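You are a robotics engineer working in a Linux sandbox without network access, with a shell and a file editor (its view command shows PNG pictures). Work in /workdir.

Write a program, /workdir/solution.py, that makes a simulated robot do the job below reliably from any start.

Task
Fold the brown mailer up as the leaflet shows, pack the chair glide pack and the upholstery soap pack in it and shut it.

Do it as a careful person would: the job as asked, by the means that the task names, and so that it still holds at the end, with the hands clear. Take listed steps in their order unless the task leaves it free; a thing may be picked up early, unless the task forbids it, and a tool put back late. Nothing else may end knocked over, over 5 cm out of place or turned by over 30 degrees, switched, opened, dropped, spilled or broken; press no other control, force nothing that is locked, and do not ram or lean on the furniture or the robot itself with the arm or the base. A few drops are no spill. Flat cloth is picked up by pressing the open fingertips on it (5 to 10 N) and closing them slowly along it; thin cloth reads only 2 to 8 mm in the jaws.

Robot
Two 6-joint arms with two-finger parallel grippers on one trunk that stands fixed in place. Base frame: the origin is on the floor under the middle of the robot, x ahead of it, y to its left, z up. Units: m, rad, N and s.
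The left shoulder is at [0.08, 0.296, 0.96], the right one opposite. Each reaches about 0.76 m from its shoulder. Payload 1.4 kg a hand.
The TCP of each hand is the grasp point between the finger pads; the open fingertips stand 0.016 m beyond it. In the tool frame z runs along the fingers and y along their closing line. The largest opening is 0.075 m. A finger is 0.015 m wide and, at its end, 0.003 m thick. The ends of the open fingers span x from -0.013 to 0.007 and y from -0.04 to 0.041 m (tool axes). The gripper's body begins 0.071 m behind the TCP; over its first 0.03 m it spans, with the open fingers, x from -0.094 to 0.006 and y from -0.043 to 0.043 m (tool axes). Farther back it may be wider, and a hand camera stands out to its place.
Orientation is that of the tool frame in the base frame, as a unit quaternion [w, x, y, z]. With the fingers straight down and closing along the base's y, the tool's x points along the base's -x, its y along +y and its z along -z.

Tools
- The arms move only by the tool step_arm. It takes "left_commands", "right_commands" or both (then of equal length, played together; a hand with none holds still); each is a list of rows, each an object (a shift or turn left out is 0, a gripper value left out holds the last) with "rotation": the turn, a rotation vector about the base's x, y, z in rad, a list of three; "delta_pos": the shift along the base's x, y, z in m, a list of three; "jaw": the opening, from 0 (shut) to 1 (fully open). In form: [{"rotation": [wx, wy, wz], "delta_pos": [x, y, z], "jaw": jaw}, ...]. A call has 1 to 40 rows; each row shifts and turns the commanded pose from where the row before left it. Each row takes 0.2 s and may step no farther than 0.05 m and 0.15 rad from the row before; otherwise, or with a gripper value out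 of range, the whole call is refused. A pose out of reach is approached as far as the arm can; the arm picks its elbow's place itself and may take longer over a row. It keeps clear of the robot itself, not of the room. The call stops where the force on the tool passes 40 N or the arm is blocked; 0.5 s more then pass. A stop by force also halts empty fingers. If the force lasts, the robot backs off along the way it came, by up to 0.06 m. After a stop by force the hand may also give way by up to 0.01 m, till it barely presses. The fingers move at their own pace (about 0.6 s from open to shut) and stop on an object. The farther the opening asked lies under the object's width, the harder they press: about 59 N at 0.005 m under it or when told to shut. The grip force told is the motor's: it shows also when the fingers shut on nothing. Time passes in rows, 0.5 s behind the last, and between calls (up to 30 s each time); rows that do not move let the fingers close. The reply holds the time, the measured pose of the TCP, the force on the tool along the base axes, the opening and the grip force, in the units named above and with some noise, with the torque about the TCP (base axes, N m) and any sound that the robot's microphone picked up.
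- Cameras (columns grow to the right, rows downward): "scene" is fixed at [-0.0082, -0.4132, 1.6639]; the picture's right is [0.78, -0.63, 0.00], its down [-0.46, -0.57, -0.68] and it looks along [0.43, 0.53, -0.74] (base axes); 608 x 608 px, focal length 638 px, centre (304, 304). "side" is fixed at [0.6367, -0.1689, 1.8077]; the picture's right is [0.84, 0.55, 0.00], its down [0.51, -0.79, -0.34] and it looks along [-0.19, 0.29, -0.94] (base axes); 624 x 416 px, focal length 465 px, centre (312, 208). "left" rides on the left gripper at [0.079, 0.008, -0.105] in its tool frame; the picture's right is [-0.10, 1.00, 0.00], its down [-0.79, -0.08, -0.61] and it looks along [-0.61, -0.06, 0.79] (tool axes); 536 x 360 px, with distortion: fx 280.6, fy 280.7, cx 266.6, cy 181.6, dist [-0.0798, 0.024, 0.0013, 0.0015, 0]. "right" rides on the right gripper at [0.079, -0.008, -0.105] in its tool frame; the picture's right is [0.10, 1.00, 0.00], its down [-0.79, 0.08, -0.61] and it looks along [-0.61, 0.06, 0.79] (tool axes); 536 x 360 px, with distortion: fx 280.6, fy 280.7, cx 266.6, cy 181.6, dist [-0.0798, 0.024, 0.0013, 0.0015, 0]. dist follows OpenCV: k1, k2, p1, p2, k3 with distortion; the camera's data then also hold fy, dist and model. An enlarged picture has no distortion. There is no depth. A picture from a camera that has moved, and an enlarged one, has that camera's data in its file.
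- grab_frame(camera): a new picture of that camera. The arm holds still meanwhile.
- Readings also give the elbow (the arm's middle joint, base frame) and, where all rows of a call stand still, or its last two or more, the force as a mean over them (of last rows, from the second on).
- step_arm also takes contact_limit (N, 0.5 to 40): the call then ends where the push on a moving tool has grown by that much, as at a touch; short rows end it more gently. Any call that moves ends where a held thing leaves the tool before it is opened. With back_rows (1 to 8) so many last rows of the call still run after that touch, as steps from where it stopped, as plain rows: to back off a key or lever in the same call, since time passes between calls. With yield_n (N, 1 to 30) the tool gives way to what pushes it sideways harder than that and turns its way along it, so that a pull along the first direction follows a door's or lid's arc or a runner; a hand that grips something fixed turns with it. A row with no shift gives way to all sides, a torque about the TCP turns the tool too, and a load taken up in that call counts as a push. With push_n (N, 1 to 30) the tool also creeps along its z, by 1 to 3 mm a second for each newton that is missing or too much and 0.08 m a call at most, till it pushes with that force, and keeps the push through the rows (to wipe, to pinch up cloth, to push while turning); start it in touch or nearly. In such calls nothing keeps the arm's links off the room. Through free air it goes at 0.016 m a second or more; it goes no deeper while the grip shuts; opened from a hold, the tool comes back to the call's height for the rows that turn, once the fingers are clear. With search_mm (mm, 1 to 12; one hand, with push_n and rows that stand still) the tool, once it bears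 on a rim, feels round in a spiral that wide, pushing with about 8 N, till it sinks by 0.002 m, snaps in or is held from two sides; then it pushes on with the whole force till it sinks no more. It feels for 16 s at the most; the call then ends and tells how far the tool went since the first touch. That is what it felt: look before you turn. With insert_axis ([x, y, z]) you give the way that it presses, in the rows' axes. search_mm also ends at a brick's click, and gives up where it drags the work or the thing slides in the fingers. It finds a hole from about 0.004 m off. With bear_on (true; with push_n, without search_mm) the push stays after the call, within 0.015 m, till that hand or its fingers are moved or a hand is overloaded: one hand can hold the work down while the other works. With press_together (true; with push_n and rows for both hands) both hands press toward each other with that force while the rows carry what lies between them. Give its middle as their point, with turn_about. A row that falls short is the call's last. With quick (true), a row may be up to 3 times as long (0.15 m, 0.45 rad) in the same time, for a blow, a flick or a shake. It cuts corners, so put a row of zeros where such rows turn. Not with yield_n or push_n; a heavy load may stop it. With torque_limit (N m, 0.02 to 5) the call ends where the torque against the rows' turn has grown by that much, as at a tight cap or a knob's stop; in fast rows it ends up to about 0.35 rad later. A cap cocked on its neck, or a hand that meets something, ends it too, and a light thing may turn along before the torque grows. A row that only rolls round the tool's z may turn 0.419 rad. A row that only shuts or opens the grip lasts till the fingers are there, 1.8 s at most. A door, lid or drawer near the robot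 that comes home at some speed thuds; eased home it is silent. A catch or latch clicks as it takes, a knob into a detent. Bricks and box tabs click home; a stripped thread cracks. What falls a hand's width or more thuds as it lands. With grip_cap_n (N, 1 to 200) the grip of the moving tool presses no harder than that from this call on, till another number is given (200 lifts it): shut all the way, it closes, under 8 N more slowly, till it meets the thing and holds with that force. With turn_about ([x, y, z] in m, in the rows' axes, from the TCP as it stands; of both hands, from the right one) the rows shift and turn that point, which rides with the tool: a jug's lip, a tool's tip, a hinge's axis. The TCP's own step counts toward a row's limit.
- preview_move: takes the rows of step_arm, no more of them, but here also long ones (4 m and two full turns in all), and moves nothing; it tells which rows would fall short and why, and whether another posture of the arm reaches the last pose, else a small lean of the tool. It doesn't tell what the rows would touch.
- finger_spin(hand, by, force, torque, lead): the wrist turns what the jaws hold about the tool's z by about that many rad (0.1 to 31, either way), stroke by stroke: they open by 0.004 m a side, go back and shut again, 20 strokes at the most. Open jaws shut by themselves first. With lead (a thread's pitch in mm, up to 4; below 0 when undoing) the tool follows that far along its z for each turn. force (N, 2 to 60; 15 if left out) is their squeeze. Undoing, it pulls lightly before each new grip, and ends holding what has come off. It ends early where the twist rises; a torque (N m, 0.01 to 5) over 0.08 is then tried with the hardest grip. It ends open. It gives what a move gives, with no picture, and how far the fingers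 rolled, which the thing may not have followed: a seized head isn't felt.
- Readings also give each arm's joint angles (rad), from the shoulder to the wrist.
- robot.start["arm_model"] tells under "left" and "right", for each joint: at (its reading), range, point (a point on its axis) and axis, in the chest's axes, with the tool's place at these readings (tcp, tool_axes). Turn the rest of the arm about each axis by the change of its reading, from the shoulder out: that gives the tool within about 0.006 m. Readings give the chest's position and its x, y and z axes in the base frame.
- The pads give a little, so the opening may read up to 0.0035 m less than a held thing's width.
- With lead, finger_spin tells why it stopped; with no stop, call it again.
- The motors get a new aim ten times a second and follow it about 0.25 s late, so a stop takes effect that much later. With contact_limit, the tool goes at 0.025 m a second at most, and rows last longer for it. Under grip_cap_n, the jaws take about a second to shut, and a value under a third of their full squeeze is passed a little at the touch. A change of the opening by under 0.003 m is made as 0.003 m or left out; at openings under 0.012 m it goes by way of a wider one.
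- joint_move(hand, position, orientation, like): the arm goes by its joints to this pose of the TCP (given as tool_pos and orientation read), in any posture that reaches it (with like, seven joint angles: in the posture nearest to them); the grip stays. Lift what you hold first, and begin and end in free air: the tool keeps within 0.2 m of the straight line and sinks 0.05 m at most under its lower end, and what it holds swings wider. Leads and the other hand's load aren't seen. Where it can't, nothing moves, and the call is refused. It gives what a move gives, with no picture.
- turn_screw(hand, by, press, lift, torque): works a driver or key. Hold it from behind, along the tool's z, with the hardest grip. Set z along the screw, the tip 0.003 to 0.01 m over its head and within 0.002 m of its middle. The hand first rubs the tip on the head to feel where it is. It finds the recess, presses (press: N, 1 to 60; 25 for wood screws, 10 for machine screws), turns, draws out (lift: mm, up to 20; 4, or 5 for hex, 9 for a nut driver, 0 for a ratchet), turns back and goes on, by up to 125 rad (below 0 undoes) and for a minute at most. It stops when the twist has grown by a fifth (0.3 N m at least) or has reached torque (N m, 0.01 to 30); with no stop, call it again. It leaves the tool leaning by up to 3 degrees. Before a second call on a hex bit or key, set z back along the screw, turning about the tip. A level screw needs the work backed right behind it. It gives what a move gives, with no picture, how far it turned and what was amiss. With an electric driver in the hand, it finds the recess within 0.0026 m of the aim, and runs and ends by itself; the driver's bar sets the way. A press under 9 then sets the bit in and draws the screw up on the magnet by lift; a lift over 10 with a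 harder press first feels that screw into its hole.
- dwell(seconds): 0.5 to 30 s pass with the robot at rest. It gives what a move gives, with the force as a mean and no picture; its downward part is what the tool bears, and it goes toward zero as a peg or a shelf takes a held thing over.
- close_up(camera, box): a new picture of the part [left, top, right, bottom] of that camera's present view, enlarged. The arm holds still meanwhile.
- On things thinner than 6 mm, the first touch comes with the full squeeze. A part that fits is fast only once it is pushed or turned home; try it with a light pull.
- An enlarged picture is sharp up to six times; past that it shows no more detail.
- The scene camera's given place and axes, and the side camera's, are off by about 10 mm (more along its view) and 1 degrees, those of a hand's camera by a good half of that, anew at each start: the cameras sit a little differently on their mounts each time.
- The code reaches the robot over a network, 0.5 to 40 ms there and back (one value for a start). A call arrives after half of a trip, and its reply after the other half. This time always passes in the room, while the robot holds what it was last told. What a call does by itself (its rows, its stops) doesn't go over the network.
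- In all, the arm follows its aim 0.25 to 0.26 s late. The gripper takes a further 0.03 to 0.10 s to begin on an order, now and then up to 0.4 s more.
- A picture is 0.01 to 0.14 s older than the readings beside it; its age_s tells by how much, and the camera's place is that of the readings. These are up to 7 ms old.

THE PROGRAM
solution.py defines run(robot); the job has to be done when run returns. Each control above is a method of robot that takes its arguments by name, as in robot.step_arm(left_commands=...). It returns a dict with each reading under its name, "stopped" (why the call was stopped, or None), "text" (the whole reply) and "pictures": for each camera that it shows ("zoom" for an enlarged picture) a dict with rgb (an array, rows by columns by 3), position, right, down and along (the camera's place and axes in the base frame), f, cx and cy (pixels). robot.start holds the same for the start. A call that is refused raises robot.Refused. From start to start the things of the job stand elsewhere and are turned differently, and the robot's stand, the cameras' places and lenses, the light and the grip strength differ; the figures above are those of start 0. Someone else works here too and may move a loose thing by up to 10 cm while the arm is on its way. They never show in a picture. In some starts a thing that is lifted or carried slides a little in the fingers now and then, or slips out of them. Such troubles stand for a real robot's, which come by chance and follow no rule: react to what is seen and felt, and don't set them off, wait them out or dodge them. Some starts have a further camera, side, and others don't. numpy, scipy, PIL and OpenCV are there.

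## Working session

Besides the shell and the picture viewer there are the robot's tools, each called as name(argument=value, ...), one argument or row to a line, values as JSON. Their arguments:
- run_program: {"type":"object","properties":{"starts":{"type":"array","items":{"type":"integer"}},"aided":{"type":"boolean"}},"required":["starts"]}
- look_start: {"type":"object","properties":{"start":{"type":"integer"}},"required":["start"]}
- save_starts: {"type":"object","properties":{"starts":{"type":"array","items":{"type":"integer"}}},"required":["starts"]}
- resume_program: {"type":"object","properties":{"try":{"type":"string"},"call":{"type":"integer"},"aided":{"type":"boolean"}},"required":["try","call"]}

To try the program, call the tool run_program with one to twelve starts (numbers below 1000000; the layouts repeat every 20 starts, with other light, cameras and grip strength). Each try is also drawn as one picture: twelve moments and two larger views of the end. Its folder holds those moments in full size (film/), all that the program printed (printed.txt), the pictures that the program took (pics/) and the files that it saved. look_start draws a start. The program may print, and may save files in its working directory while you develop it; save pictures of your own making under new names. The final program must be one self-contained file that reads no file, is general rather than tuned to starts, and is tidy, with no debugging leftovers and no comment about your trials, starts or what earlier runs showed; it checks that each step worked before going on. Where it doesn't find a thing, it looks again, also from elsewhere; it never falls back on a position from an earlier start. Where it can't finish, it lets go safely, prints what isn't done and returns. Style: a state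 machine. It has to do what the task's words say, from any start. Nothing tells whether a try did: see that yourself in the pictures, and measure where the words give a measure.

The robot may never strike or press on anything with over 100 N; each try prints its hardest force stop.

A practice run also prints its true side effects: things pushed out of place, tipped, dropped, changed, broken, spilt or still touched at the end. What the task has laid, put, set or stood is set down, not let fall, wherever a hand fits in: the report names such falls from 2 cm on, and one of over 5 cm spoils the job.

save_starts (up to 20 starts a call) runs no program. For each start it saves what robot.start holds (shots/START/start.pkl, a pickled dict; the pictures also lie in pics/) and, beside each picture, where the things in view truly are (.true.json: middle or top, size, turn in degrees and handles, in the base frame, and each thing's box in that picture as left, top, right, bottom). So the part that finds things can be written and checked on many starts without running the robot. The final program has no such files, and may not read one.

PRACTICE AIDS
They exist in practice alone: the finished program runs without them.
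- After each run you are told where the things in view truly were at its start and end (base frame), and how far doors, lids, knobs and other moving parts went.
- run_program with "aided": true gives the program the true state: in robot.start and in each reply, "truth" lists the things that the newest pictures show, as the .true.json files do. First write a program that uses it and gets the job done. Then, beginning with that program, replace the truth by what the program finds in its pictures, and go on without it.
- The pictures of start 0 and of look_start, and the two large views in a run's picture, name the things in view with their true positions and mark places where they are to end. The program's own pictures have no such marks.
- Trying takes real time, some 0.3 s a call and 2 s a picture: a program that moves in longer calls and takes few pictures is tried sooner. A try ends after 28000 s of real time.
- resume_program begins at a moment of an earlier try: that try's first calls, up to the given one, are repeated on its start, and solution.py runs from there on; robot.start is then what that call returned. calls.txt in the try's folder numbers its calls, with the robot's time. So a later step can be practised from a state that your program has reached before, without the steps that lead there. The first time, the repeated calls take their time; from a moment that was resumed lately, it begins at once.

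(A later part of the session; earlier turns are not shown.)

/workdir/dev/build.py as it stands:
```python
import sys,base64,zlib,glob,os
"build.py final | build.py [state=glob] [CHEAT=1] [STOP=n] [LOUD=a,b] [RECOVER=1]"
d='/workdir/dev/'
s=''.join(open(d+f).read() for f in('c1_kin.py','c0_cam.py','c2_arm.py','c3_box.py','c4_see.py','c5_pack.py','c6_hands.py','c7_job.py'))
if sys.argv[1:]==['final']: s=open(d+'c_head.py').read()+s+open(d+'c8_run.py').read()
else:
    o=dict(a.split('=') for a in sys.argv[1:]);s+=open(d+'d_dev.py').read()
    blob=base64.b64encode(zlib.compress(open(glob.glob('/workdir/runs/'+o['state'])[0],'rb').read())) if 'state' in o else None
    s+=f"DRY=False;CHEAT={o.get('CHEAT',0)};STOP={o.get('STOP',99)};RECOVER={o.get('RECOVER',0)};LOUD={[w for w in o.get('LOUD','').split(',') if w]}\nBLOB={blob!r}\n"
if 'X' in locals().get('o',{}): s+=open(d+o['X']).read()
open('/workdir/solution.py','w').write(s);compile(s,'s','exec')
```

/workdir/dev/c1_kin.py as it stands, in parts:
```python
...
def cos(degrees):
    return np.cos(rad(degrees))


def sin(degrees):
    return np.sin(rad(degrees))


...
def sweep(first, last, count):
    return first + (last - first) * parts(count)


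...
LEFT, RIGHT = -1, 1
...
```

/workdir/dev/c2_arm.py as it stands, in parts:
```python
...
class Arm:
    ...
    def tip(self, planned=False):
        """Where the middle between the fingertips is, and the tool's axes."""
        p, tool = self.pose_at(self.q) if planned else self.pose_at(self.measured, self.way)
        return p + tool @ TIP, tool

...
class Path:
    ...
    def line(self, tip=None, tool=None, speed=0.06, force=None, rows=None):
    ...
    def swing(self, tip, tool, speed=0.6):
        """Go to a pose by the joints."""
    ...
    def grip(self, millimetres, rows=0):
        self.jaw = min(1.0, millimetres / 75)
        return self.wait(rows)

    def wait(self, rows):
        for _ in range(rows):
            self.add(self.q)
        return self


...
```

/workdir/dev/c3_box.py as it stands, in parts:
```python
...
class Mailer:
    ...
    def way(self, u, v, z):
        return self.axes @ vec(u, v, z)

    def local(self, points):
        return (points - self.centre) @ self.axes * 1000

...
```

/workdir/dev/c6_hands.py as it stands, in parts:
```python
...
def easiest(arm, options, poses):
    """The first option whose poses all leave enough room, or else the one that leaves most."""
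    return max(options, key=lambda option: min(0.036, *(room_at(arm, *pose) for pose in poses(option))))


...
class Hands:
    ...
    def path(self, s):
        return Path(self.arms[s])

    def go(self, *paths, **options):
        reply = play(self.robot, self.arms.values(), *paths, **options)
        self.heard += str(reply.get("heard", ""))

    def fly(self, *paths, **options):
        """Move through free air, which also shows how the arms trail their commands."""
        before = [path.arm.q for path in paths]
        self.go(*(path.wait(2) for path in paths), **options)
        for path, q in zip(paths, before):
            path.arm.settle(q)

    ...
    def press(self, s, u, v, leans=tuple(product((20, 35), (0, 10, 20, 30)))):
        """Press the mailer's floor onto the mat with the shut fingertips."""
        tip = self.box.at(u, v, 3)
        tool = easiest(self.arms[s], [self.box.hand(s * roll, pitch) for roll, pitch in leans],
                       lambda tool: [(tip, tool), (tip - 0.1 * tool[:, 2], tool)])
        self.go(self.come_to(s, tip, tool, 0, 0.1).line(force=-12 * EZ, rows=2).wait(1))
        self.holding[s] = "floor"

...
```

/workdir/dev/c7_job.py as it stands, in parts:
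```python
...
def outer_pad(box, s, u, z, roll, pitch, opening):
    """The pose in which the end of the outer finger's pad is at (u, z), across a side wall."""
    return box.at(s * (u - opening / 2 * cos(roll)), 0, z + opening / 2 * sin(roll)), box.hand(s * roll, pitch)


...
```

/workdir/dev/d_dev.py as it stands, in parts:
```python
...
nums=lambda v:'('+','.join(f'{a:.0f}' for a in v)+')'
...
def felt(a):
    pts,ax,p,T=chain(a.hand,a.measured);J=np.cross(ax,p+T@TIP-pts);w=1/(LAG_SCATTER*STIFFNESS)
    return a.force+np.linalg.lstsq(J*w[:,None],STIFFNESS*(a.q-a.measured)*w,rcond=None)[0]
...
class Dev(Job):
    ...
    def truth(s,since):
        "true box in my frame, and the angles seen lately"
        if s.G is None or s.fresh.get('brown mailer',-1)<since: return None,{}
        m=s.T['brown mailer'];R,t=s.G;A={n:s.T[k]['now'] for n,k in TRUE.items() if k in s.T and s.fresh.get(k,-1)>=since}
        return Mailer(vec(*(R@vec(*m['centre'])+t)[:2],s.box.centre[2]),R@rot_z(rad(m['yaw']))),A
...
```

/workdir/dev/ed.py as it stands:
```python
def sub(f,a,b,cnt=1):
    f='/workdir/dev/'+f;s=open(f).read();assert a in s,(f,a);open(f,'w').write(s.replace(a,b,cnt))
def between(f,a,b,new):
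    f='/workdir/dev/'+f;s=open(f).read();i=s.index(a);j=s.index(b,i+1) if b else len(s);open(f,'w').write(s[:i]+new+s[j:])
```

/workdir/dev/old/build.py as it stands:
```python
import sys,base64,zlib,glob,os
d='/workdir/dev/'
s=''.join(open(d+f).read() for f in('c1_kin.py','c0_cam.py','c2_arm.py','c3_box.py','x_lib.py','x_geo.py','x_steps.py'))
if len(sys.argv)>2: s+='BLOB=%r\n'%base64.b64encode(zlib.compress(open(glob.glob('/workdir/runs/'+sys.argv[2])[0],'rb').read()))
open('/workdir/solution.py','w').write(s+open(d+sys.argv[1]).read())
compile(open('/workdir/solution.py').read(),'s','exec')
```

```bash
cd /workdir/dev; cat c2_arm.py c6_hands.py
```

```text
# ------------------------------------------------------------------- arms

ROW_TIME = 0.2
STIFFNESS = vec(80, 80, 80, 10, 10, 10)
FARTHEST_AIM = 0.08    # with its aim farther beyond the hand, the robot takes the arm for blocked
TIP = vec(-0.002, 0, 0.016)


def block(xs, ys, zs):
    return np.array([(x, y, z) for x in xs for y in ys for z in zs], float)


# The shape of the hand in tool axes, and the thickness of the arm.
FINGER = [np.vstack([block((-0.008, 0.005), (0, 0.002), [0.016]), block((-0.036, 0.007), (0, 0.008), [-0.013])]),
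          np.vstack([block((-0.036, 0.007), (0, 0.008), [-0.013]), block((-0.085, 0.008), (0, 0.022), [-0.055])])]
PALM = block((-0.09, 0.008), (-0.062, 0.062), (-0.056, -0.075))
WRIST = [block((-0.094, 0.008), (-0.06, 0.06), (-0.07, -0.125)), block((-0.08, -0.005), (-0.04, 0.04), (-0.12, -0.21)),
         block((0, 0.1), (-0.02, 0.02), (-0.09, -0.145))]
BALL = block(*[(-0.035, 0.035)] * 3)

# What sets the true hand apart from its reading, and how large each part may be.
ERROR_SPREAD = np.concatenate([
    [0.012] * 3, [0.015] * 3,                    # shift and turn of the arm's foot
    [0.012, 0.015, 0.015, 0.04, 0.04, 0.015],    # joint offsets
    [0, 0.001, 0.002, 0.01, 0.01, 0],            # sag per N m
    [0.001] * 6,                                 # backlash
    [0.006] * 6,                                 # scale of the joint readings
    [0.005] * 3, [0.01] * 3]) + 1e-6             # shift and turn of the hand camera
ERROR_MEAN = np.zeros(36)
ERROR_MEAN[18:24] = -0.0015

# How far each joint stays behind its aim: friction, friction per N m, droop per N m, and offset.
LAG_MEAN = np.array([[5.8, 1.5, 0, 0.5], [7, 1.55, 0.5, -7], [9, 1.1, -1, 1],
                     [10, 7, -4, 2.5], [10.7, 15, -7.5, 1.8], [10.6, 10, 0, 0]]) / 1000
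LAG_SPREAD = np.array([[1, 0, 0, 1], [1.5, 0.2, 0.4, 3], [1.5, 0.2, 0.5, 3],
                       [1.5, 3, 2, 2], [1.5, 3, 2, 1], [1, 0, 0, 2]]) / 1000
LAG_SCATTER = vec(2.5, 3.6, 5, 4.5, 2.5, 3.2) / 1000


class Unfinished(Exception):
    """A step that cannot be done or did not work."""


class Stopped(Unfinished):
    """A motion that the robot broke off."""


class Arm:
    """One arm: its calibration, its friction and the pose that it was last told."""

    def __init__(self, hand, reply):
        self.hand = hand
        self.errors = ERROR_MEAN.copy()
        self.lag = LAG_MEAN.copy()
        self.lag_doubt = np.array([np.diag(row ** 2) for row in LAG_SPREAD])
        self.read(reply)
        self.q = self.measured.copy()
        self.way = np.zeros(6)
        self.aim = self.q
        self.astray = False
        self.force = np.zeros(3)
        self.jaw = min(1.0, self.width / 0.075)
        self.told = self.reading
        picture = reply["pictures"][hand]
        axes, place = camera_pose(picture)
        self.mount = self.told[1].T @ axes, self.told[1].T @ (place - self.told[0])

    def read(self, reply):
        self.measured = vec(*reply[self.hand + "_joint angles"])[[0, 1, 3, 4, 5, 6]]
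        self.width = reply[self.hand + "_gripper_width"]
        self.reading = vec(*reply[self.hand + "_tool_pos"]), from_quaternion(reply[self.hand + "_orientation"])

    def pose_at(self, q, way=0.0, errors=None, gravity=None):
        """The true pose of the tool at these joint readings."""
        e = self.errors if errors is None else errors
        gravity = gravity_torques(self.hand, q) if gravity is None else gravity
        true_q = q + e[6:12] + e[12:18] * gravity + e[18:24] * way + e[24:30] * (q - Q_MIDDLE)
        p, tool = chain(self.hand, true_q)[2:]
        root, lean = arm_root(self.hand), turn(e[3:6])
        return root + e[:3] + lean @ (p - root), lean @ tool

    def camera_at(self, q, way=0.0, errors=None, gravity=None):
        e = self.errors if errors is None else errors
        p, tool = self.pose_at(q, way, e, gravity)
        return tool @ turn(e[33:36]) @ self.mount[0], p + tool @ (self.mount[1] + e[30:33])

    def tip(self, planned=False):
        """Where the middle between the fingertips is, and the tool's axes."""
        p, tool = self.pose_at(self.q) if planned else self.pose_at(self.measured, self.way)
        return p + tool @ TIP, tool

    def solids(self, with_arm):
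        """Clouds of points, each round a convex part of the hand or the arm."""
        p, tool = self.pose_at(self.measured, self.way)
        clouds = [(part + (0, self.width / 2, 0)) * (1, s, 1) for part in FINGER for s in (1, -1)]
        clouds = [p + part @ tool.T for part in clouds + [PALM] + (WRIST if with_arm else [])]
        if with_arm:
            joints = chain(self.hand, self.measured)[0]
            clouds += [np.linspace(a + BALL, b + BALL, 6).reshape(-1, 3) for a, b in zip(joints[1:4], joints[2:5])]
        return clouds

    def joints_for(self, tip, tool):
        """The joint readings that put the fingertips there, or None."""
        p = tip - tool @ TIP
        aim_p, aim_tool = p, tool
        q = inverse(self.hand, p, tool)
        if q is None:
            aim_p = p + 0.03 * unit(arm_root(self.hand) - p)
        for _ in range(4):
            q = inverse(self.hand, aim_p, aim_tool)
            if q is None:
                return None
            got_p, got_tool = self.pose_at(q)
            aim_p, aim_tool = aim_p + p - got_p, tool @ got_tool.T @ aim_tool
        return q

    def lag_terms(self, torque=0.0):
        gravity = gravity_torques(self.hand, self.q)
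        return np.column_stack([self.way, self.way * np.abs(torque - gravity), gravity, np.ones(6)])

    def settle(self, before):
        """Learn from a motion through free air that began at these joint angles."""
        if self.astray or np.abs(self.q - self.measured).max() > 0.03:
            self.told = chain(self.hand, self.aim - self.q + self.measured)[2:]
            self.astray = False
            return
        for j, terms in enumerate(self.lag_terms()):
            if abs(self.way[j]) == 1 and abs(self.q[j] - before[j]) > 0.015:
                miss = self.aim[j] - self.measured[j] - terms @ self.lag[j]
                spread = self.lag_doubt[j] @ terms
                variance = terms @ spread + LAG_SCATTER[j] ** 2
                if miss * miss < 12 * variance:
                    self.lag[j] += spread * miss / variance
                    self.lag_doubt[j] -= np.outer(spread, spread) / variance

    def give_in(self):
        """Take the place where the arm has come to rest as its plan."""
        self.q, self.force = self.measured.copy(), np.zeros(3)

    def advance(self, q, jaw, force):
        """The pose to tell the arm so that its joints go on to q and it pushes with that force."""
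        self.way = np.clip(self.way + (q - self.q) / 0.0015, -1, 1)
        self.q, self.jaw, self.force = q, jaw, force
        points, axes, p, tool = chain(self.hand, q)
        levers = np.cross(axes, p + tool @ TIP - points)
        torque = levers @ force
        torque *= FARTHEST_AIM / max(np.linalg.norm(torque / STIFFNESS @ levers), FARTHEST_AIM)
        aim = q + (self.lag_terms(torque) * self.lag).sum(1) + torque / STIFFNESS
        aim = np.clip(aim, Q_LOW + 0.012, Q_HIGH - 0.012)
        self.aim = aim
        return *chain(self.hand, aim)[2:], jaw


class Path:
    """A motion of one arm, laid out as joint angles for every row."""

    def __init__(self, arm):
        self.arm = arm
        self.rows = []
        self.q, self.jaw, self.force = arm.q, arm.jaw, arm.force
        self.tip, self.tool = arm.tip(planned=True)

    def add(self, q, force=None):
        self.q = q
        self.force = self.force if force is None else force
        self.rows.append((q, self.jaw, self.force))

    def line(self, tip=None, tool=None, speed=0.06, force=None, rows=None):
        tip = self.tip if tip is None else tip
        tool = self.tool if tool is None else tool
        start_force = self.force
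        force = start_force if force is None else np.asarray(force, float)
        rotation = turn_of(tool @ self.tool.T)
        length = max(np.linalg.norm(tip - self.tip), 0.15 * np.linalg.norm(rotation))
        count = rows or max(1, int(np.ceil(length / (speed * ROW_TIME))))
        for f in parts(count):
            q = self.arm.joints_for(self.tip + f * (tip - self.tip), turn(f * rotation) @ self.tool)
            if joint_margin(q) < -0.02:
                raise Unfinished(f"a place is out of the {self.arm.hand} hand's reach: {tip} {q}")
            self.add(q, start_force + f * (force - start_force))
        self.tip, self.tool = tip, tool
        return self

    def swing(self, tip, tool, speed=0.6):
        """Go to a pose by the joints."""
        q = self.arm.joints_for(tip, tool)
        if joint_margin(q) < -0.02:
            raise Unfinished(f"a place is out of the {self.arm.hand} hand's reach: {tip} {q}")
        start = self.q
        count = int(np.abs((q - start) * [1.5, 1.5, 1.3, 1, 1, 0.7]).max() / (speed * ROW_TIME)) + 2
        for f in parts(count):
            self.add(start + (q - start) * (0.6 * f + 0.4 * f * f * (3 - 2 * f)))
        self.tip, self.tool = tip, tool
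        return self

    def swivel(self, point, rotation, rows):
        """Turn the hand about a point."""
        tip, tool = self.tip, self.tool
        for f in parts(rows):
            self.line(point + turn(f * rotation) @ (tip - point), turn(f * rotation) @ tool)
        return self

    def travel(self, tip, tool, speed=0.6):
        """Turn as in a swing, but keep the fingertips at least as high as on the straight way."""
        start, first = self.tip, len(self.rows)
        self.swing(tip, tool, speed)
        count = len(self.rows) - first
        for k in range(count - 1):
            q, jaw, force = self.rows[first + k]
            p, axes = self.arm.pose_at(q)
            f = (k + 1) / count
            straight = self.arm.joints_for(start + (tip - start) * (0.6 * f + 0.4 * f * f * (3 - 2 * f)), axes)
            if joint_margin(straight) > 0:
                self.rows[first + k] = straight, jaw, force
        return self

    def grip(self, millimetres, rows=0):
        self.jaw = min(1.0, millimetres / 75)
        return self.wait(rows)

    def wait(self, rows):
        for _ in range(rows):
            self.add(self.q)
        return self


def rows_between(start, goals):
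    """Command rows for one or both hands that lead from the start poses through the goals."""
    commands = {hand + "_commands": [] for hand in start}
    reached, poses = [], dict(start)
    for k, goal in enumerate(goals):
        steps = {hand: (p - poses[hand][0], turn_of(tool @ poses[hand][1].T)) for hand, (p, tool, _) in goal.items()}
        cuts = 1 + int(max(max(np.linalg.norm(d) / 0.049, np.linalg.norm(w) / 0.148) for d, w in steps.values()))
        if len(reached) + cuts > 40:
            break
        for hand, (shift, rotation) in steps.items():
            row = {"delta_pos": (shift / cuts).tolist(), "rotation": (rotation / cuts).tolist(),
                   "jaw": float(goal[hand][2])}
            commands[hand + "_commands"] += [row] * cuts
            poses[hand] = goal[hand][:2]
        reached += [k] * cuts
    return commands, reached, poses


def play(robot, arms, *paths, may_lose=False, **options):
    """Run the paths of one or both arms together."""
    count = max(len(path.rows) for path in paths)
    for path in paths:
        path.wait(count - len(path.rows))
    goals = [{path.arm.hand: path.arm.advance(*path.rows[k]) for path in paths} for k in range(count)]
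    while goals:
        commands, reached, poses = rows_between({path.arm.hand: path.arm.told for path in paths}, goals)
        reply = robot.step_arm(**commands, **options)
        for arm in arms:
            arm.read(reply)
        done = reached[-1] + 1
        for path in paths:
            path.arm.astray |= any(key.startswith(path.arm.hand + " hand out of reach") for key in reply)
            path.arm.told = path.arm.reading if reply["stopped"] else poses[path.arm.hand]
        if reply["stopped"]:
            row = re.search(r"row (\d+)", reply["stopped"])
            if not (may_lose and row and "left the tool" in reply["stopped"]):
                for path in paths:
                    path.arm.give_in()
                raise Stopped("a motion was stopped: " + reply["stopped"])
            done = reached[min(int(row.group(1)), len(reached)) - 1]
        goals = goals[done:]
    return reply


# ------------------------------------------------------------ hands and eyes

TABLE_GUESS = 0.74
CHEST_FRONT = 0.18
WORK_X = 0.425
FULL_GRIP = 200


def room_at(arm, tip, tool):
    """How much room a pose leaves to the joints' ends and to the robot's chest, in metres."""
    camera = tip + tool @ vec(0.08, 0, -0.12)
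    return min(0.3 * joint_margin(arm.joints_for(tip, tool)), camera[0] - 0.02 - CHEST_FRONT)


def easiest(arm, options, poses):
    """The first option whose poses all leave enough room, or else the one that leaves most."""
    return max(options, key=lambda option: min(0.036, *(room_at(arm, *pose) for pose in poses(option))))


def leaning_home(arm, tip, lean):
    """Tool axes that lean toward the arm's own shoulder."""
    away = tip - arm_root(arm.hand)
    return rot_z(np.arctan2(away[1], away[0])) @ rot_y(-rad(lean)) @ DOWN


def calibrate(arms, sightings, blank):
    """Fit the arms' errors and the blank's pose to the sightings of it; give the blank and the misfit."""
    def placed(values):
        return Mailer(values[:3], rot_z(values[3]))

    def misfit(values, only=None):
        errors = {s: values[4 + 36 * n:40 + 36 * n] for n, s in enumerate(arms)}
        misses = []
        for s, q, way, gravity, seen_axes, seen_place in sightings:
            if only not in (None, s):
                misses.append(np.full(6, np.nan))
                continue
            axes, place = arms[s].camera_at(q, way, errors[s], gravity)
            twist = turn_of(rot_z(values[3]) @ seen_axes @ axes.T)
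            shift = values[:3] + rot_z(values[3]) @ seen_place - place + np.cross(twist, 0.15 * axes[:, 2])
            misses.append(np.r_[shift / 0.0005, twist / 0.002])
        return np.concatenate(misses + [(errors[s] - ERROR_MEAN) / ERROR_SPREAD for s in arms])

    values = np.concatenate([blank.centre, [blank.yaw]] + [arm.errors for arm in arms.values()])
    owners = [None] * 4 + [s for s in arms for _ in range(36)]
    for _ in range(2):
        miss = misfit(values)
        slopes = [misfit(values + 1e-6 * step, owner) - miss for step, owner in zip(np.eye(len(values)), owners)]
        values = values - np.linalg.lstsq(np.nan_to_num(slopes).T / 1e-6, miss, rcond=None)[0]
    for n, arm in enumerate(arms.values()):
        arm.errors = values[4 + 36 * n:40 + 36 * n]
    return placed(values), np.sqrt(np.mean(misfit(values)[:-72] ** 2))


class Hands:
    """Moving, holding and looking: what all the steps of the job are made of."""

    def __init__(self, robot):
        self.robot = robot
        self.arms = {s: Arm(NAME[s], robot.start) for s in (LEFT, RIGHT)}
        self.box, self.mat = None, None
        self.holding = {}
        self.heard = ""

    # Moving

    def path(self, s):
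        return Path(self.arms[s])

    def go(self, *paths, **options):
        reply = play(self.robot, self.arms.values(), *paths, **options)
        self.heard += str(reply.get("heard", ""))

    def fly(self, *paths, **options):
        """Move through free air, which also shows how the arms trail their commands."""
        before = [path.arm.q for path in paths]
        self.go(*(path.wait(2) for path in paths), **options)
        for path, q in zip(paths, before):
            path.arm.settle(q)

    def come_to(self, s, tip, tool, opening, distance):
        """Bring a hand to that distance short of a pose; give the path that goes on to it."""
        self.fly(self.path(s).grip(opening).swing(tip - distance * tool[:, 2], tool), grip_cap_n=FULL_GRIP)
        return self.path(s).line(tip, speed=0.07).wait(1)

    def rest(self, *sides):
        """Take these hands up beside the mailer, from where their cameras see it."""
        paths = []
        for s in sides:
            tip = self.box.at(s * 195, -20, 135)
            tip[0] = max(tip[0], 0.33)
            tool = easiest(self.arms[s], [self.box.hand(s * 25, pitch) for pitch in (0, 10, 20, 30)],
                           lambda tool: [(tip, tool)])
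            path = self.path(s)
            if np.linalg.norm(path.tip - tip) > 0.025 or np.linalg.norm(turn_of(path.tool @ tool.T)) > 0.25:
                paths.append(path.swing(tip, tool).grip(0, 2))
        if paths:
            self.fly(*paths)

    def backed_out(self, path, height):
        """Add a way back along the fingers, till the tips are that high over the table."""
        rise = self.box.centre[2] + height - path.tip[2]
        return path.line(path.tip - path.tool[:, 2] * np.clip(rise / -path.tool[2, 2], 0.02, 0.16), speed=0.1)

    # Holding the mailer

    def press(self, s, u, v, leans=tuple(product((20, 35), (0, 10, 20, 30)))):
        """Press the mailer's floor onto the mat with the shut fingertips."""
        tip = self.box.at(u, v, 3)
        tool = easiest(self.arms[s], [self.box.hand(s * roll, pitch) for roll, pitch in leans],
                       lambda tool: [(tip, tool), (tip - 0.1 * tool[:, 2], tool)])
        self.go(self.come_to(s, tip, tool, 0, 0.1).line(force=-12 * EZ, rows=2).wait(1))
        self.holding[s] = "floor"

    def pinch(self, s, tip, tool, opening, distance, what, thinnest=0.001, thickest=0.005):
        """Take card between the fingers and check that it is there."""
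        self.go(self.come_to(s, tip, tool, opening, distance).grip(0, 6))
        self.holding[s] = what
        if not thinnest < self.arms[s].width < thickest:
            raise Unfinished(f"the {NAME[s]} hand missed the {what}")

    def let_go(self, s):
        """Take a hand off what it holds, and back to its rest."""
        what = self.holding.pop(s, None)
        if what:
            path = self.path(s).line(force=np.zeros(3), rows=2).wait(1)
            if what == "wall's top":
                path.line(path.tip + 0.02 * EZ)
            elif what != "floor":
                self.go(path)
                path = self.path(s).grip(32, 4)
            self.go(self.backed_out(path, 0.105), may_lose=True)
        self.rest(s)

    # Looking

    def view(self, camera):
        picture = self.robot.grab_frame(camera=camera)["pictures"][camera]
        solids = [part for arm in self.arms.values() for part in arm.solids(arm.hand != camera)]
        for arm in self.arms.values():
            if arm.hand == camera:
                return View(picture, arm.camera_at(arm.measured, arm.way), solids, 1 + np.linalg.norm(arm.force) / 4)
        return View(picture, camera_pose(picture), solids)

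    def look(self, moved=(), fixed=()):
        """See where the mailer stands and how it is bent; moved: the creases that may have changed much."""
        self.rest(*(s for s in self.arms if s not in self.holding))
        views = [self.view(NAME[s]) for s in self.arms]
        self.box = self.measure(views, moved, fixed)

    def measure(self, views, moved, fixed):
        box = fit_mailer(self.box, views, moved, fixed)
        if box is None:
            raise Unfinished("the mailer was not seen where it should be")
        return box

    def standby(self, s):
        """The pose in which a hand is out of the other's way and overlooks the table."""
        return vec(0.3, 0.46 if s == LEFT else -0.27, 0.97), rot_z(s * 0.8) @ rot_y(-0.3) @ DOWN

    def viewpoints(self, s, count):
        """Poses that show the flat blank to a hand's camera and differ as much as they can."""
        arm, random, found = self.arms[s], np.random.default_rng(count), []

        def shows_outline(axes, place):
            x, y, z = ((self.box.centre + OUTLINE @ self.box.axes.T / 1000 - place) @ axes).T
            seen = OUTLINE[(np.abs(x) < 0.85 * z) & (y > -0.55 * z) & (y < np.minimum(np.abs(x) - 0.2 * z, 0.2 * z))]
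            return len(seen) > 140 and np.linalg.eigvalsh(np.cov(seen[:, :2].T))[0] > 55 ** 2

        for _ in range(20000):
            lean, heading = random.uniform(0, 0.85), random.uniform(-np.pi, np.pi)
            tool = turn(lean * vec(np.cos(heading), np.sin(heading), 0)) @ rot_z(random.uniform(-2.2, 2.7)) @ DOWN
            eye, gaze = tool @ vec(0.08, 0, -0.12), tool @ vec(-0.3, 0, 0.95)
            target = self.box.at(random.uniform(-70, 70), random.uniform(-20, 100), 0)
            tip = target + gaze * (random.uniform(0.06, 0.15) + eye[2]) / min(gaze[2], -0.1) - eye
            spots = np.array([tip, tip + eye, tip - tool @ (WRIST_TO_TCP + TIP)])
            clear = (spots[:, 0].min() > 0.235 and spots[1, 2] > target[2] + 0.1 and gaze[2] < -0.6
                     and np.all(spots[:, :2].max(0) < self.box.centre[:2] + (0.17, 0.16)))
            q = inverse(arm.hand, tip - tool @ TIP, tool) if clear else None
            if joint_margin(q) > 0.15 and shows_outline(tool @ arm.mount[0], tip + eye):
                found.append((q, tip, tool))
                if len(found) == 15 * count:
                    break
        if not found:
            raise Unfinished(f"the {NAME[s]} hand cannot look at the mailer")
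        joints = np.array([pose[0] for pose in found]) * (1, 1, 1, 1, 1, 0.6)
        chosen = [np.abs(joints - joints.mean(0)).sum(1).argmin()]
        while len(chosen) < count:
            chosen.append(np.min([np.linalg.norm(joints - joints[k], axis=1) for k in chosen], 0).argmax())
        tour = [chosen.pop(0)]
        while chosen:
            tour.append(chosen.pop(np.abs(joints[chosen] - joints[tour[-1]]).max(1).argmin()))
        return [found[k][1:] for k in tour]

    def sight_blank(self, count):
        """Calibrate both arms on the flat blank, with that many views each, and find it and the mat."""
        sightings, views = [], []
        for s, arm in self.arms.items():
            for tip, tool in self.viewpoints(s, count):
                self.fly(self.path(s).grip(0).travel(tip, tool).wait(2))
                view = self.view(arm.hand)
                seen = blank_in_view(self.box, view)
                if seen is not None:
                    view.axes, view.place = seen.axes.T @ view.axes, seen.local(view.place) / 1000
                    sightings.append((s, arm.measured, arm.way, gravity_torques(arm.hand, arm.measured),
                                      view.axes, view.place))
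                    views.append(view)
                    self.box, misfit = calibrate(self.arms, sightings, self.box)
            self.fly(self.path(s).travel(*self.standby(s)))
            if sum(sighting[0] == s for sighting in sightings) < 0.6 * count or misfit > 2.5:
                raise Unfinished("the views of the blank do not agree")
        for view in views:
            view.axes, view.place = self.box.axes @ view.axes, self.box.at(*view.place * 1000)
        self.mat = find_mat(views, self.box)
```

```bash
cd /workdir/dev; cat c3_box.py d_dev.py x1.py; cat lib.py
```

```text
# ----------------------------------------------------------------- mailer
# The blank is laid out in millimetres: u to the right, v toward the lid.

THICK = 3.0
EAR = [(90.3, 59.5), (137.7, 59.5), (141.9, 63.5), (141.9, 101.2), (116.9, 115.2), (90.3, 117)]
WING = [(82.5 + 53.2 * t, 122 + 46.6 * t * t) for t in np.linspace(0, 1, 7)] + [(135.7, 204), (82.5, 222.8)]
TUCK = [(77.2, 229.5)] + [(57.2 + 20 * np.cos(a), 266 + 20 * np.sin(a)) for a in np.linspace(0, HALF_PI, 5)]
SLOTS = [[(u + a, v + b) for a, b in ((-2.2, -11.7), (-2.2, 11.7), (2.2, 11.7), (2.2, -11.7))]
         for u in (-86.3, 86.3) for v in (-29.7, 29.7)]
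FRONT = [(0, -108), (5.5, -109.5), (9.5, -113.5), (11, -119), (90.3, -119), (90.3, -56.5)]


def mirrored(half):
    return half + [(-u, v) for u, v in half[::-1] if u]


def make_panels():
    """For each panel: its parent, a point on its crease, the way away from the crease, its outline."""
    panels = {
        "base": (None, (0, 0), (0, 1), mirrored([(93.3, -56.5), (93.3, 56.5)])),
        "front": ("base", (0, -56.5), (0, -1), mirrored(FRONT)),
        "back": ("base", (0, 56.5), (0, 1), mirrored([(90.3, 56.5), (90.3, 119.4)])),
        "lid": ("back", (0, 119.4), (0, 1), mirrored([(82.5, 119.4), (82.5, 229.5)])),
        "tuck": ("lid", (0, 229.5), (0, 1), mirrored(TUCK))}
    for side, s in (("right", 1), ("left", -1)):
        for name, parent, crease, outline in (
                ("front ear", "front", 90.3, [(u, -v) for u, v in EAR[::-1]]),
                ("back ear", "back", 90.3, EAR),
                ("wing", "lid", 82.5, WING),
                ("outer", "base", 93.3, [(93.3, -57.8), (156.3, -57.8), (156.3, 57.8), (93.3, 57.8)]),
                ("top", side + " outer", 156.3, [(156.3, -53.9), (163.2, -53.6), (163.2, 53.6), (156.3, 53.9)]),
                ("inner", side + " top", 163.2, [(163.2, -53.6), (223, -50.6), (223, 50.6), (163.2, 53.6)])):
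            panels[f"{side} {name}"] = parent, (s * crease, 0), (s, 0), [(s * u, v) for u, v in outline[::s]]
    return {name: (parent, vec(*point, THICK / 2), vec(*away, 0), np.array(outline))
            for name, (parent, point, away, outline) in panels.items()}


PANELS = make_panels()
CREASES = [name for name in PANELS if name != "base"]


def panel_frame(name, angles):
    """The turn and shift that take the flat blank's points to where this panel stands."""
    parent, point, away, _ = PANELS[name]
    if parent is None:
        return np.eye(3), np.zeros(3)
    axes, shift = panel_frame(parent, angles)
    fold = turn(np.cross(away, EZ) * rad(angles[name]))
    return axes @ fold, shift + axes @ (point - fold @ point)


class Mailer:
    """Where the mailer's floor lies, and by how many degrees each crease is bent."""

    def __init__(self, centre, axes, angles=None):
        self.centre, self.axes = centre, axes
        self.angles = {**dict.fromkeys(CREASES, 0.0), **(angles or {})}

    @property
    def yaw(self):
        return np.arctan2(self.axes[1, 0], self.axes[0, 0])

    def bent(self, angles):
        return Mailer(self.centre, self.axes, {**self.angles, **angles})

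    def moved(self, shift, rotation=(0, 0, 0)):
        return Mailer(self.centre + shift, turn(rotation) @ self.axes, self.angles)

    def toward(self, other, part):
        return self.moved(part * (other.centre - self.centre), part * turn_of(other.axes @ self.axes.T))

    def at(self, u, v, z):
        return self.centre + self.axes @ vec(u, v, z) / 1000

    def way(self, u, v, z):
        return self.axes @ vec(u, v, z)

    def local(self, points):
        return (points - self.centre) @ self.axes * 1000

    def frame(self, name):
        """The panel's axes, and the place of the flat blank's origin in the panel's plane."""
        axes, shift = panel_frame(name, self.angles)
        return self.axes @ axes, self.at(*shift)

    def on(self, name, u, v, z=THICK / 2):
        axes, origin = self.frame(name)
        return origin + axes @ vec(u, v, z) / 1000

    def polygons(self):
        frames = [(self.frame(name), PANELS[name][3]) for name in PANELS]
        return [origin + (outline @ axes[:, :2].T + axes[:, 2] * THICK / 2) / 1000
                for (axes, origin), outline in frames]

    def hand(self, roll, pitch, spin=0.0):
        """Tool axes: leant to the right by roll and to the front by pitch, and spun round the fingers."""
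        return self.axes @ rot_y(rad(roll)) @ rot_x(rad(pitch)) @ rot_z(rad(spin) + HALF_PI) @ DOWN

    def flap(self, s):
        """How far the inner wall of this side is bent against the outer one."""
        return self.angles[NAME[s] + " top"] + self.angles[NAME[s] + " inner"]


# ---- development wrapper
import pickle,base64,zlib,time,traceback
np.set_printoptions(precision=3,suppress=True,linewidth=200)
nums=lambda v:'('+','.join(f'{a:.0f}' for a in v)+')'
TRUE={n:'brown mailer '+{'front':'front wall','back':'back wall','tuck':'tuck flap'}.get(n,n.replace('outer','outer wall').replace('inner','inner wall').replace(' top',' wall top').replace('wing','lid wing')) for n in CREASES}
SH={n:''.join(w[0] for w in n.split()) if ' ' in n else n[0].upper() for n in CREASES}
class Spy:
    def __init__(s,robot): s.r=robot;s.Refused=robot.Refused;s.start=robot.start;s.calls=0;s.job=None;s.time=0
    def __getattr__(s,n):
        def f(**k):
            r=getattr(s.r,n)(**k);s.calls+=1;s.time=r.get('time_s',s.time)
            if s.job is not None:
                for t in r.get('truth',[]): s.job.T[t['name']]=t;s.job.fresh[t['name']]=s.calls
                if n=='grab_frame': s.job.pics.append(r['pictures'][k['camera']])
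            if r.get('heard'): print('  heard',r['heard'])
            for key in r:
                if 'out of reach' in key: print('  !',key[:5],r[key][:90])
            if r.get('stopped'): print('  stop',r['stopped'][:90])
            return r
        return f
def felt(a):
    pts,ax,p,T=chain(a.hand,a.measured);J=np.cross(ax,p+T@TIP-pts);w=1/(LAG_SCATTER*STIFFNESS)
    return a.force+np.linalg.lstsq(J*w[:,None],STIFFNESS*(a.q-a.measured)*w,rcond=None)[0]
class Halt(BaseException): pass
class Dev(Job):
    G=None;n=0;state=''
    def __init__(s,robot): super().__init__(robot);s.T={};s.fresh={};s.pics=[]
    def enter(s,state,index):
        if index>=STOP: raise Halt
        s.state=state.name;r=s.robot;s.pics=[];d={k:v for k,v in s.__dict__.items() if k!='robot'};d['index']=index;d['calls']=r.calls+1
        d['arms']={k:a.__dict__ for k,a in s.arms.items()};d['packs']=[p.__dict__ for p in s.packs];d['box']=s.box and s.box.__dict__
        if not DRY and r.calls>getattr(s,'calls0',0): r.dwell(seconds=.5);pickle.dump(d,open(f'{r.calls}.state','wb'))
        print(f'[{index}] {state.name} call {r.calls} t{r.time:.0f}')
    def truth(s,since):
        "true box in my frame, and the angles seen lately"
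        if s.G is None or s.fresh.get('brown mailer',-1)<since: return None,{}
        m=s.T['brown mailer'];R,t=s.G;A={n:s.T[k]['now'] for n,k in TRUE.items() if k in s.T and s.fresh.get(k,-1)>=since}
        return Mailer(vec(*(R@vec(*m['centre'])+t)[:2],s.box.centre[2]),R@rot_z(rad(m['yaw']))),A
    def sight_blank(s,count):
        cal=calibrate;log=[]
        def spy(*a): o=cal(*a);log.append(o[1]);return o
        globals()['calibrate']=spy
        try: super().sight_blank(count)
        finally: globals()['calibrate']=cal;print('  cal',len(log),np.round(log[-1:],2))
        if 'brown mailer' in s.T:
            m=s.T['brown mailer'];R=rot_z(s.box.yaw-rad(m['yaw']));s.G=R,s.box.centre-R@vec(*m['centre'][:2],.74)
            print('  gauge',nums((s.box.centre-vec(*m['centre'][:2],.74))*1e3),round(np.degrees(wrap(s.box.yaw-rad(m['yaw']))),1),'mat',s.mat)
    def view(s,camera):
        v=super().view(camera);v.raw=(s.pics[-1],(v.axes,v.place),[p for a in s.arms.values() for p in a.solids(a.hand!=camera)],v.unsteady)
        if s.state.startswith(('find','calib')): s.keep(dict(raw=[v.raw],box=s.box and s.box.__dict__,T=s.T,cam=camera),'cal')
        if s.state.startswith('pack'): s.keep(dict(raw=[v.raw],box=s.box.__dict__,T=s.T,G=s.G,state=s.state),'pk')
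        return v
    def keep(s,d,kind):
        if not DRY: s.n+=1;open(f'{s.n:03d}.{kind}','wb').write(zlib.compress(pickle.dumps(d),1))
    def measure(s,views,moved,fixed):
        since=s.robot.calls-1;exp=s.box
        if CHEAT and 'side' in s.cams: s.robot.grab_frame(camera='side')
        true,A=s.truth(since);s.keep(dict(raw=[v.raw for v in views],box=exp.__dict__,moved=moved,fixed=fixed,true=true and true.__dict__,A=A,state=s.state,holding=dict(s.holding)),'look')
        got=fit_mailer(exp,views,moved,fixed);o=f'  look{s.n} '
        dev=lambda a,b:nums(b.local(a.centre)[:2])+f'y{np.degrees(wrap(a.yaw-b.yaw)):.1f}'
        if got is None: o+='LOST '
        else: o+='%d/%d '%edge_support(got,views)+'moved'+dev(got,exp)+' '+' '.join(f'{SH[n]}={got.angles[n]:.0f}' for n in CREASES if n in moved or abs(got.angles[n]-exp.angles[n])>4)
        if true is not None:
            g=got or exp;o+=' | err'+dev(g,true)+(f" tilt{s.T['brown mailer']['tilt']}" if s.T['brown mailer']['tilt'] else '')+' '+' '.join(f'{SH[n]}:{a:.0f}' for n,a in A.items() if n in moved or abs(a-g.angles[n])>5)
            if CHEAT:
                if got is None or np.linalg.norm(g.centre-true.centre)>.004 or abs(wrap(g.yaw-true.yaw))>.035: g=true.bent(g.angles);o+=' CHEAT'
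                got=g.bent({n:a for n,a in A.items() if n not in fixed})
        print(o)
        if got is None: raise Unfinished('the mailer was not seen where it should be')
        return got
    def pinch(s,side,*a,**k):
        try: super().pinch(side,*a,**k)
        finally: r=s.arms[side];print('  pinch',round(r.width*1e3,1),nums(s.box.local(r.tip()[0])-s.box.local(a[0])))
    def go(s,*paths,**k):
        super().go(*paths,**k)
        if LOUD and any(w in s.state for w in LOUD):
            _,A=s.truth(-1);old=s.__dict__.setdefault('old',{});o=[f'{SH[n]}={a:.0f}' for n,a in A.items() if abs(a-old.get(n,0))>=2];old.update({n:a for n,a in A.items() if abs(a-old.get(n,0))>=2})
            print('   ',*[f"{p.arm.hand[0]}{nums(s.box.local(p.arm.tip()[0]))} d{nums(s.box.axes.T@(p.arm.tip()[0]-p.tip)*1e3)} f{nums(s.box.axes.T@felt(p.arm))} w{p.arm.width*1e3:.0f}" for p in paths],*o)
    def recover(s):
        if not RECOVER:
            if 'side' in s.cams: s.robot.grab_frame(camera='side')
            raise Halt
        super().recover()
def run(robot):
    spy=Spy(robot);index=0
    if BLOB:
        d=pickle.loads(zlib.decompress(base64.b64decode(BLOB)));job=Dev.__new__(Dev);index=d.pop('index');spy.calls=job.calls0=d.pop('calls');job.__dict__.update(d);job.robot=spy
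        def mk(c,v): o=c.__new__(c);o.__dict__.update(v);return o
        job.arms={k:mk(Arm,v) for k,v in d['arms'].items()};job.packs=[mk(Pack,v) for v in d['packs']];job.box=d['box'] and mk(Mailer,d['box'])
    else: job=Dev(spy);job.cams=list(robot.start['pictures']);job.T={t['name']:t for t in robot.start.get('truth',[])}
    spy.job=job;t0=time.time()
    if 'experiment' in globals(): return experiment(job)
    try: print('RESULT',work(job,make_states(job),index))
    except Halt: print('HALT')
    except Exception: print(traceback.format_exc()[-900:])
    print(f'calls {spy.calls} t{spy.time:.0f} real {time.time()-t0:.0f}')
def experiment(j):
    j.state='x';go=j.go
    def slow(*paths,**k):
        n=max(len(p.rows) for p in paths)
        if len(paths)>1 or n<20: return go(*paths,**k)
        p=paths[0];rows=p.rows
        for a in range(0,n,3):
            q=Path(p.arm);q.rows=rows[a:a+3];go(q,**k);t,A=j.truth(-1);r=p.arm
            j.keep(dict(tip=r.tip(),plan=r.tip(True),box=t.bent({**j.box.angles,**A}).__dict__),'st')
            print(nums(j.box.local(r.tip(True)[0])),'d',nums(j.box.axes.T@(r.tip()[0]-r.tip(True)[0])*1e3),'f',nums(j.box.axes.T@felt(r)),'box',nums(j.box.local(t.centre)[:2]),round(np.degrees(t.yaw-j.box.yaw),1),*[f'{SH[n]}={A.get(n,-99):.0f}' for n in('back','lid','left back ear','left wing')])
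        raise SystemExit
    j.brace_back(RIGHT);j.go=slow
    try: j.fold_ear(LEFT,BACK_END)
    except SystemExit: pass
import sys,pickle,os,glob,json,zlib,time,numpy as np
from PIL import Image
exec(compile(''.join(open('/workdir/dev/'+f).read() for f in('c1_kin.py','c0_cam.py','c2_arm.py','c3_box.py','c4_see.py','c5_pack.py','c6_hands.py','c7_job.py')),'all','exec'))
np.set_printoptions(precision=3,suppress=True,linewidth=200)
def mk(c,v): o=c.__new__(c);o.__dict__.update(v);return o
def load(f): return pickle.loads(zlib.decompress(open(f,'rb').read()))
def draw(view,raw,boxes,scale=1.5):
    im=np.clip(undistorted(raw)[0]*1.3,0,255).astype(np.uint8);im[view.free<.5]//=2
    im=cv2.resize(im,None,fx=scale,fy=scale,interpolation=cv2.INTER_CUBIC)
    for b,c in zip(boxes,((255,0,0),(0,255,0),(0,128,255))):
        if b is None: continue
        e=Edges(view,b);off,found=e.seek(np.full(len(e.pixels),3.0))
        for p,o,f,out in zip(e.pixels,off,found,e.outer): cv2.circle(im,tuple(int(x) for x in p*scale),1,c if f and abs(o)<2 or c==(255,0,0) else (255,255,0) if out else (255,0,255),-1)
    return im
def sheet(ims,cols,name='/workdir/v/a.png'):
    h=max(i.shape[0] for i in ims);w=max(i.shape[1] for i in ims);S=np.zeros((h*((len(ims)-1)//cols+1),w*cols,3),np.uint8)
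    for k,i in enumerate(ims): S[k//cols*h:k//cols*h+i.shape[0],k%cols*w:k%cols*w+i.shape[1]]=i
    Image.fromarray(S).save(name)
def picview(d,arms=None):
    p=json.load(open(d+'.json'));p['rgb']=np.array(Image.open(d+'.png'))[...,:3];A,t=camera_pose(p);parts_=[]
    h=d.split('_')[-1]
    if h in('left','right'):
        arm=Arm(h,pickle.load(open('/workdir/shots/10/start.pkl','rb')));T=A@arm.mount[0].T;P=t-T@arm.mount[1]
        parts_=[P+c@T.T for c in [part*(1,s,1) for part in FINGER for s in(1,-1)]+[PALM]]
    v=View(p,(A,t),parts_);v.pic=p;return v
```

```bash
cd /workdir/dev; cat > x1.py <<'E'
def experiment(j):
    j.state='x';s=RIGHT;box=j.box
    j.press(-s,-s*30,10)
    pad=lambda u,z:outer_pad(box,s,u,z,7,pitch,45)
    push=lambda i,d=0.:box.way(-s*i,0,-d)
    arc=lambda a:pad(160+63*cos(a),63*sin(a))
    pitch = easiest(j.arms[s], (0, 10, 20, 30), lambda pitch: [outer_pad(box, s, u, z, 7, pitch, 45) for u, z in ((229, 0), (135, 40), (200, 100))])
    def show(n):
        t,A=j.truth(-1);r=j.arms[s];print(n,nums(box.local(r.tip()[0])),'d',nums(box.axes.T@(r.tip()[0]-r.tip(True)[0])*1e3),'f',(box.axes.T@felt(r)).round(1),[A.get('right '+n) for n in('outer','top','inner')])
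    j.fly(j.path(s).grip(45).swing(*pad(229,70)))
    F=4.5
    j.go(j.path(s).line(*pad(229,8)).wait(1).line(*pad(228,0),force=push(0,2.5),rows=4).line(*pad(223,0),force=push(F,2),rows=5).wait(2));show(0)
    for a in sweep(0,40,14):
        j.go(j.path(s).line(*arc(a),force=push(F*cos(a/2),F*sin(a/2)),rows=1));show(round(a))
    print({k:v for k,v in j.T['brown mailer right wall top'].items()})
E
python3 build.py state='066*/61.state' X=x1.py; ls /workdir/runs | tail -15
```

```text
065_start3
066_start10
067_start10
068_start10
069_start3
070_start3
071_start10
072_start10
073_start10
074_start10
075_start10
076_start10
077_start10
078_start10
079_start10
```

resume_program(
  try="066_start10",
  call=61,
  aided=true,
)

```text
start 10: the program ran to its end; ended at 201 s after 18 calls; force stops 0; side effects: mailer is still touched; mailer right inner is still touched; picture: runs/080_start10/film.png
truly, at the start (base frame, m): brown mailer middle [0.357, 0.26, 0.741], turned -91.0 degrees; chair glide pack middle [0.608, -0.143, 0.749], turned 125.0 degrees; brown mailer inside top [0.361, 0.26, 0.743], turned -91.0 degrees; upholstery soap pack middle [0.599, -0.032, 0.749], turned 128.0 degrees; brown mailer left outer wall middle [0.358, 0.385, 0.741], turned to -0.0 degrees (shut 90.0, open 0.0); brown mailer left front ear middle [0.271, 0.376, 0.741], turned to -0.0 degrees (shut 90.0, open 0.0); brown mailer left wall top middle [0.358, 0.42, 0.741], turned to 0.0 degrees (shut 90.0, open 0.0); brown mailer front wall middle [0.269, 0.261, 0.741], turned to 0.0 degrees (shut 90.0, open 0.0); brown mailer left back ear middle [0.444, 0.374, 0.741], turned to 0.0 degrees (shut 90.0, open 0.0); brown mailer back wall middle [0.445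, 0.259, 0.741], turned to -0.0 degrees (shut 90.0, open 0.0); brown mailer left inner wall middle [0.359, 0.454, 0.741], turned to 0.0 degrees (shut 90.0, open 0.0); brown mailer left lid wing middle [0.532, 0.363, 0.741], turned to 0.0 degrees (shut 90.0, open 0.0); brown mailer right outer wall middle [0.355, 0.135, 0.741], turned to -0.0 degrees (shut 90.0, open 0.0); brown mailer lid middle [0.531, 0.258, 0.741], turned to -0.0 degrees (shut 90.0, open 0.0); brown mailer right front ear middle [0.269, 0.146, 0.741], turned to -0.0 degrees (shut 90.0, open 0.0); brown mailer right back ear middle [0.442, 0.144, 0.741], turned to 0.0 degrees (shut 90.0, open 0.0)
truly, at the end (base frame, m): brown mailer middle [0.397, 0.278, 0.741], turned -92.0 degrees; chair glide pack middle [0.608, -0.143, 0.749], turned 125.0 degrees; brown mailer inside top [0.401, 0.278, 0.743], turned -92.0 degrees; upholstery soap pack middle [0.599, -0.032, 0.749], turned 128.0 degrees; brown mailer right inner wall middle [0.39, 0.087, 0.762], turned to 8.3 degrees (shut 90.0, open 0.0); brown mailer right wall top middle [0.391, 0.119, 0.749], turned to 8.8 degrees (shut 90.0, open 0.0); brown mailer right outer wall middle [0.392, 0.153, 0.745], turned to 5.8 degrees (shut 90.0, open 0.0); brown mailer left outer wall middle [0.401, 0.403, 0.741], turned to 0.0 degrees (shut 90.0, open 0.0); brown mailer back wall middle [0.485, 0.275, 0.741], turned to 0.0 degrees (shut 90.0, open 0.0); brown mailer front wall middle [0.309, 0.281, 0.742], turned to 0.0 degrees (shut 90.0, open 0.0); brown mailer left back ear middle [0.488, 0.39, 0.742], turned to 0.0 degrees (shut 90.0, open 0.0); brown mailer left front ear middle [0.315, 0.396, 0.742], turned to 0.0 degrees (shut 90.0, open 0.0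); brown mailer right front ear middle [0.306, 0.166, 0.742], turned to 0.0 degrees (shut 90.0, open 0.0); brown mailer left wall top middle [0.403, 0.438, 0.742], turned to 0.1 degrees (shut 90.0, open 0.0); brown mailer right back ear middle [0.479, 0.16, 0.742], turned to 0.0 degrees (shut 90.0, open 0.0); brown mailer left inner wall middle [0.404, 0.472, 0.742], turned to -0.0 degrees (shut 90.0, open 0.0)
truly, parts that move: brown mailer left outer wall turns from 90 (shut) to 0 (open) degrees: -0 at the start, -0 to -0 on the way, 0 at the end; brown mailer left front ear turns from 90 (shut) to 0 (open) degrees: -0 at the start, -0 to -0 on the way, 0 at the end; brown mailer left wall top turns from 90 (shut) to 0 (open) degrees: 0 at the start, 0 to 0.1 on the way, 0.1 at the end; brown mailer front wall turns from 90 (shut) to 0 (open) degrees: 0 at the start, 0 to 0 on the way, 0 at the end; brown mailer left back ear turns from 90 (shut) to 0 (open) degrees: 0 at the start, 0 to 0 on the way, 0 at the end; brown mailer back wall turns from 90 (shut) to 0 (open) degrees: -0 at the start, -0 to -0 on the way, 0 at the end; brown mailer left inner wall turns from 90 (shut) to 0 (open) degrees: 0 at the start, 0 to 0 on the way, -0 at the end; brown mailer left lid wing turns from 90 (shut) to 0 (open) degrees: 0 at the start, 0 to 0 on the way, 0 at the end
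0 (201,-4,6) d (0,-4,3) f [-4.9  0.3 -3.9] [0.0, 0.3, -0.0]
3 (200,-3,7) d (-1,-3,1) f [-4.6  0.  -1.3] [0.1, 0.3, -0.0]
6 (199,-3,9) d (-1,-3,0) f [-4.5 -0.1 -0.8] [0.6, 0.3, -0.0]
9 (200,-3,9) d (-0,-3,-3) f [-4.2 -0.4  0. ] [1.1, 0.3, -0.0]
11 (199,-3,13) d (-0,-3,-3) f [-4.  -0.5 -0.1] [2.0, 0.3, 0.0]
14 (199,-3,15) d (1,-3,-3) f [-4.3 -0.2 -0.1] [2.7, 1.2, 0.9]
17 (199,-3,17) d (2,-3,-4) f [-4.1 -0.4 -0.1] [3.0, 1.7, 1.4]
20 (199,-3,20) d (2,-3,-4) f [-4.2 -0.3 -0.3] [3.5, 2.6, 2.3]
23 (199,-4,22) d (3,-4,-5) f [-4.1 -0.4 -0.1] [3.9, 3.1, 2.7]
26 (198,-3,25) d (4,-3,-5) f [-4.3 -0.1 -0.4] [4.4, 4.4, 4.0]
29 (197,-3,28) d (4,-3,-5) f [-4.3 -0.1 -0.7] [4.7, 4.9, 4.5]
31 (197,-4,29) d (6,-4,-6) f [-4.3 -0.3 -0.5] [4.9, 5.6, 5.2]
34 (196,-3,34) d (6,-3,-4) f [-4.8 -0.  -1.1] [5.6, 7.4, 7.0]
37 (194,-3,38) d (7,-3,-3) f [-4.9  0.1 -1.6] [5.8, 8.7, 8.2]
40 (195,-4,38) d (9,-4,-6) f [-4.6 -0.1 -1.1] [5.8, 8.8, 8.3]
{'name': 'brown mailer right wall top', 'centre': [0.391, 0.119, 0.749], 'moves': 'turns', 'axis': [-1.0, 0.04, 0.0], 'pivot': [0.391, 0.122, 0.748], 'now': 8.8, 'shut_open': [90.0, 0.0]}
```

```bash
cd /workdir/dev; python3 - <<'E'
from ed import *
sub('x1.py',"for a in sweep(0,40,14):","p=j.path(s)\n    for a in sweep(0,36,5): p.line(*arc(a),force=push(F*cos(a/2),F*sin(a/2)),rows=1)\n    j.go(p);show(36)\n    for a in sweep(36,66,15):")
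sub('x1.py',"    print({k:v for k,v in j.T['brown mailer right wall top'].items()})\n","")
E
python3 build.py state='066*/61.state' X=x1.py; grep -n "right wall top turns\|right inner wall turns" -o /workdir/runs/066_start10/*.txt | head -3; ls /workdir/runs/080_start10
```

```text
calls.txt
film
film.png
printed.txt
solution.py
```

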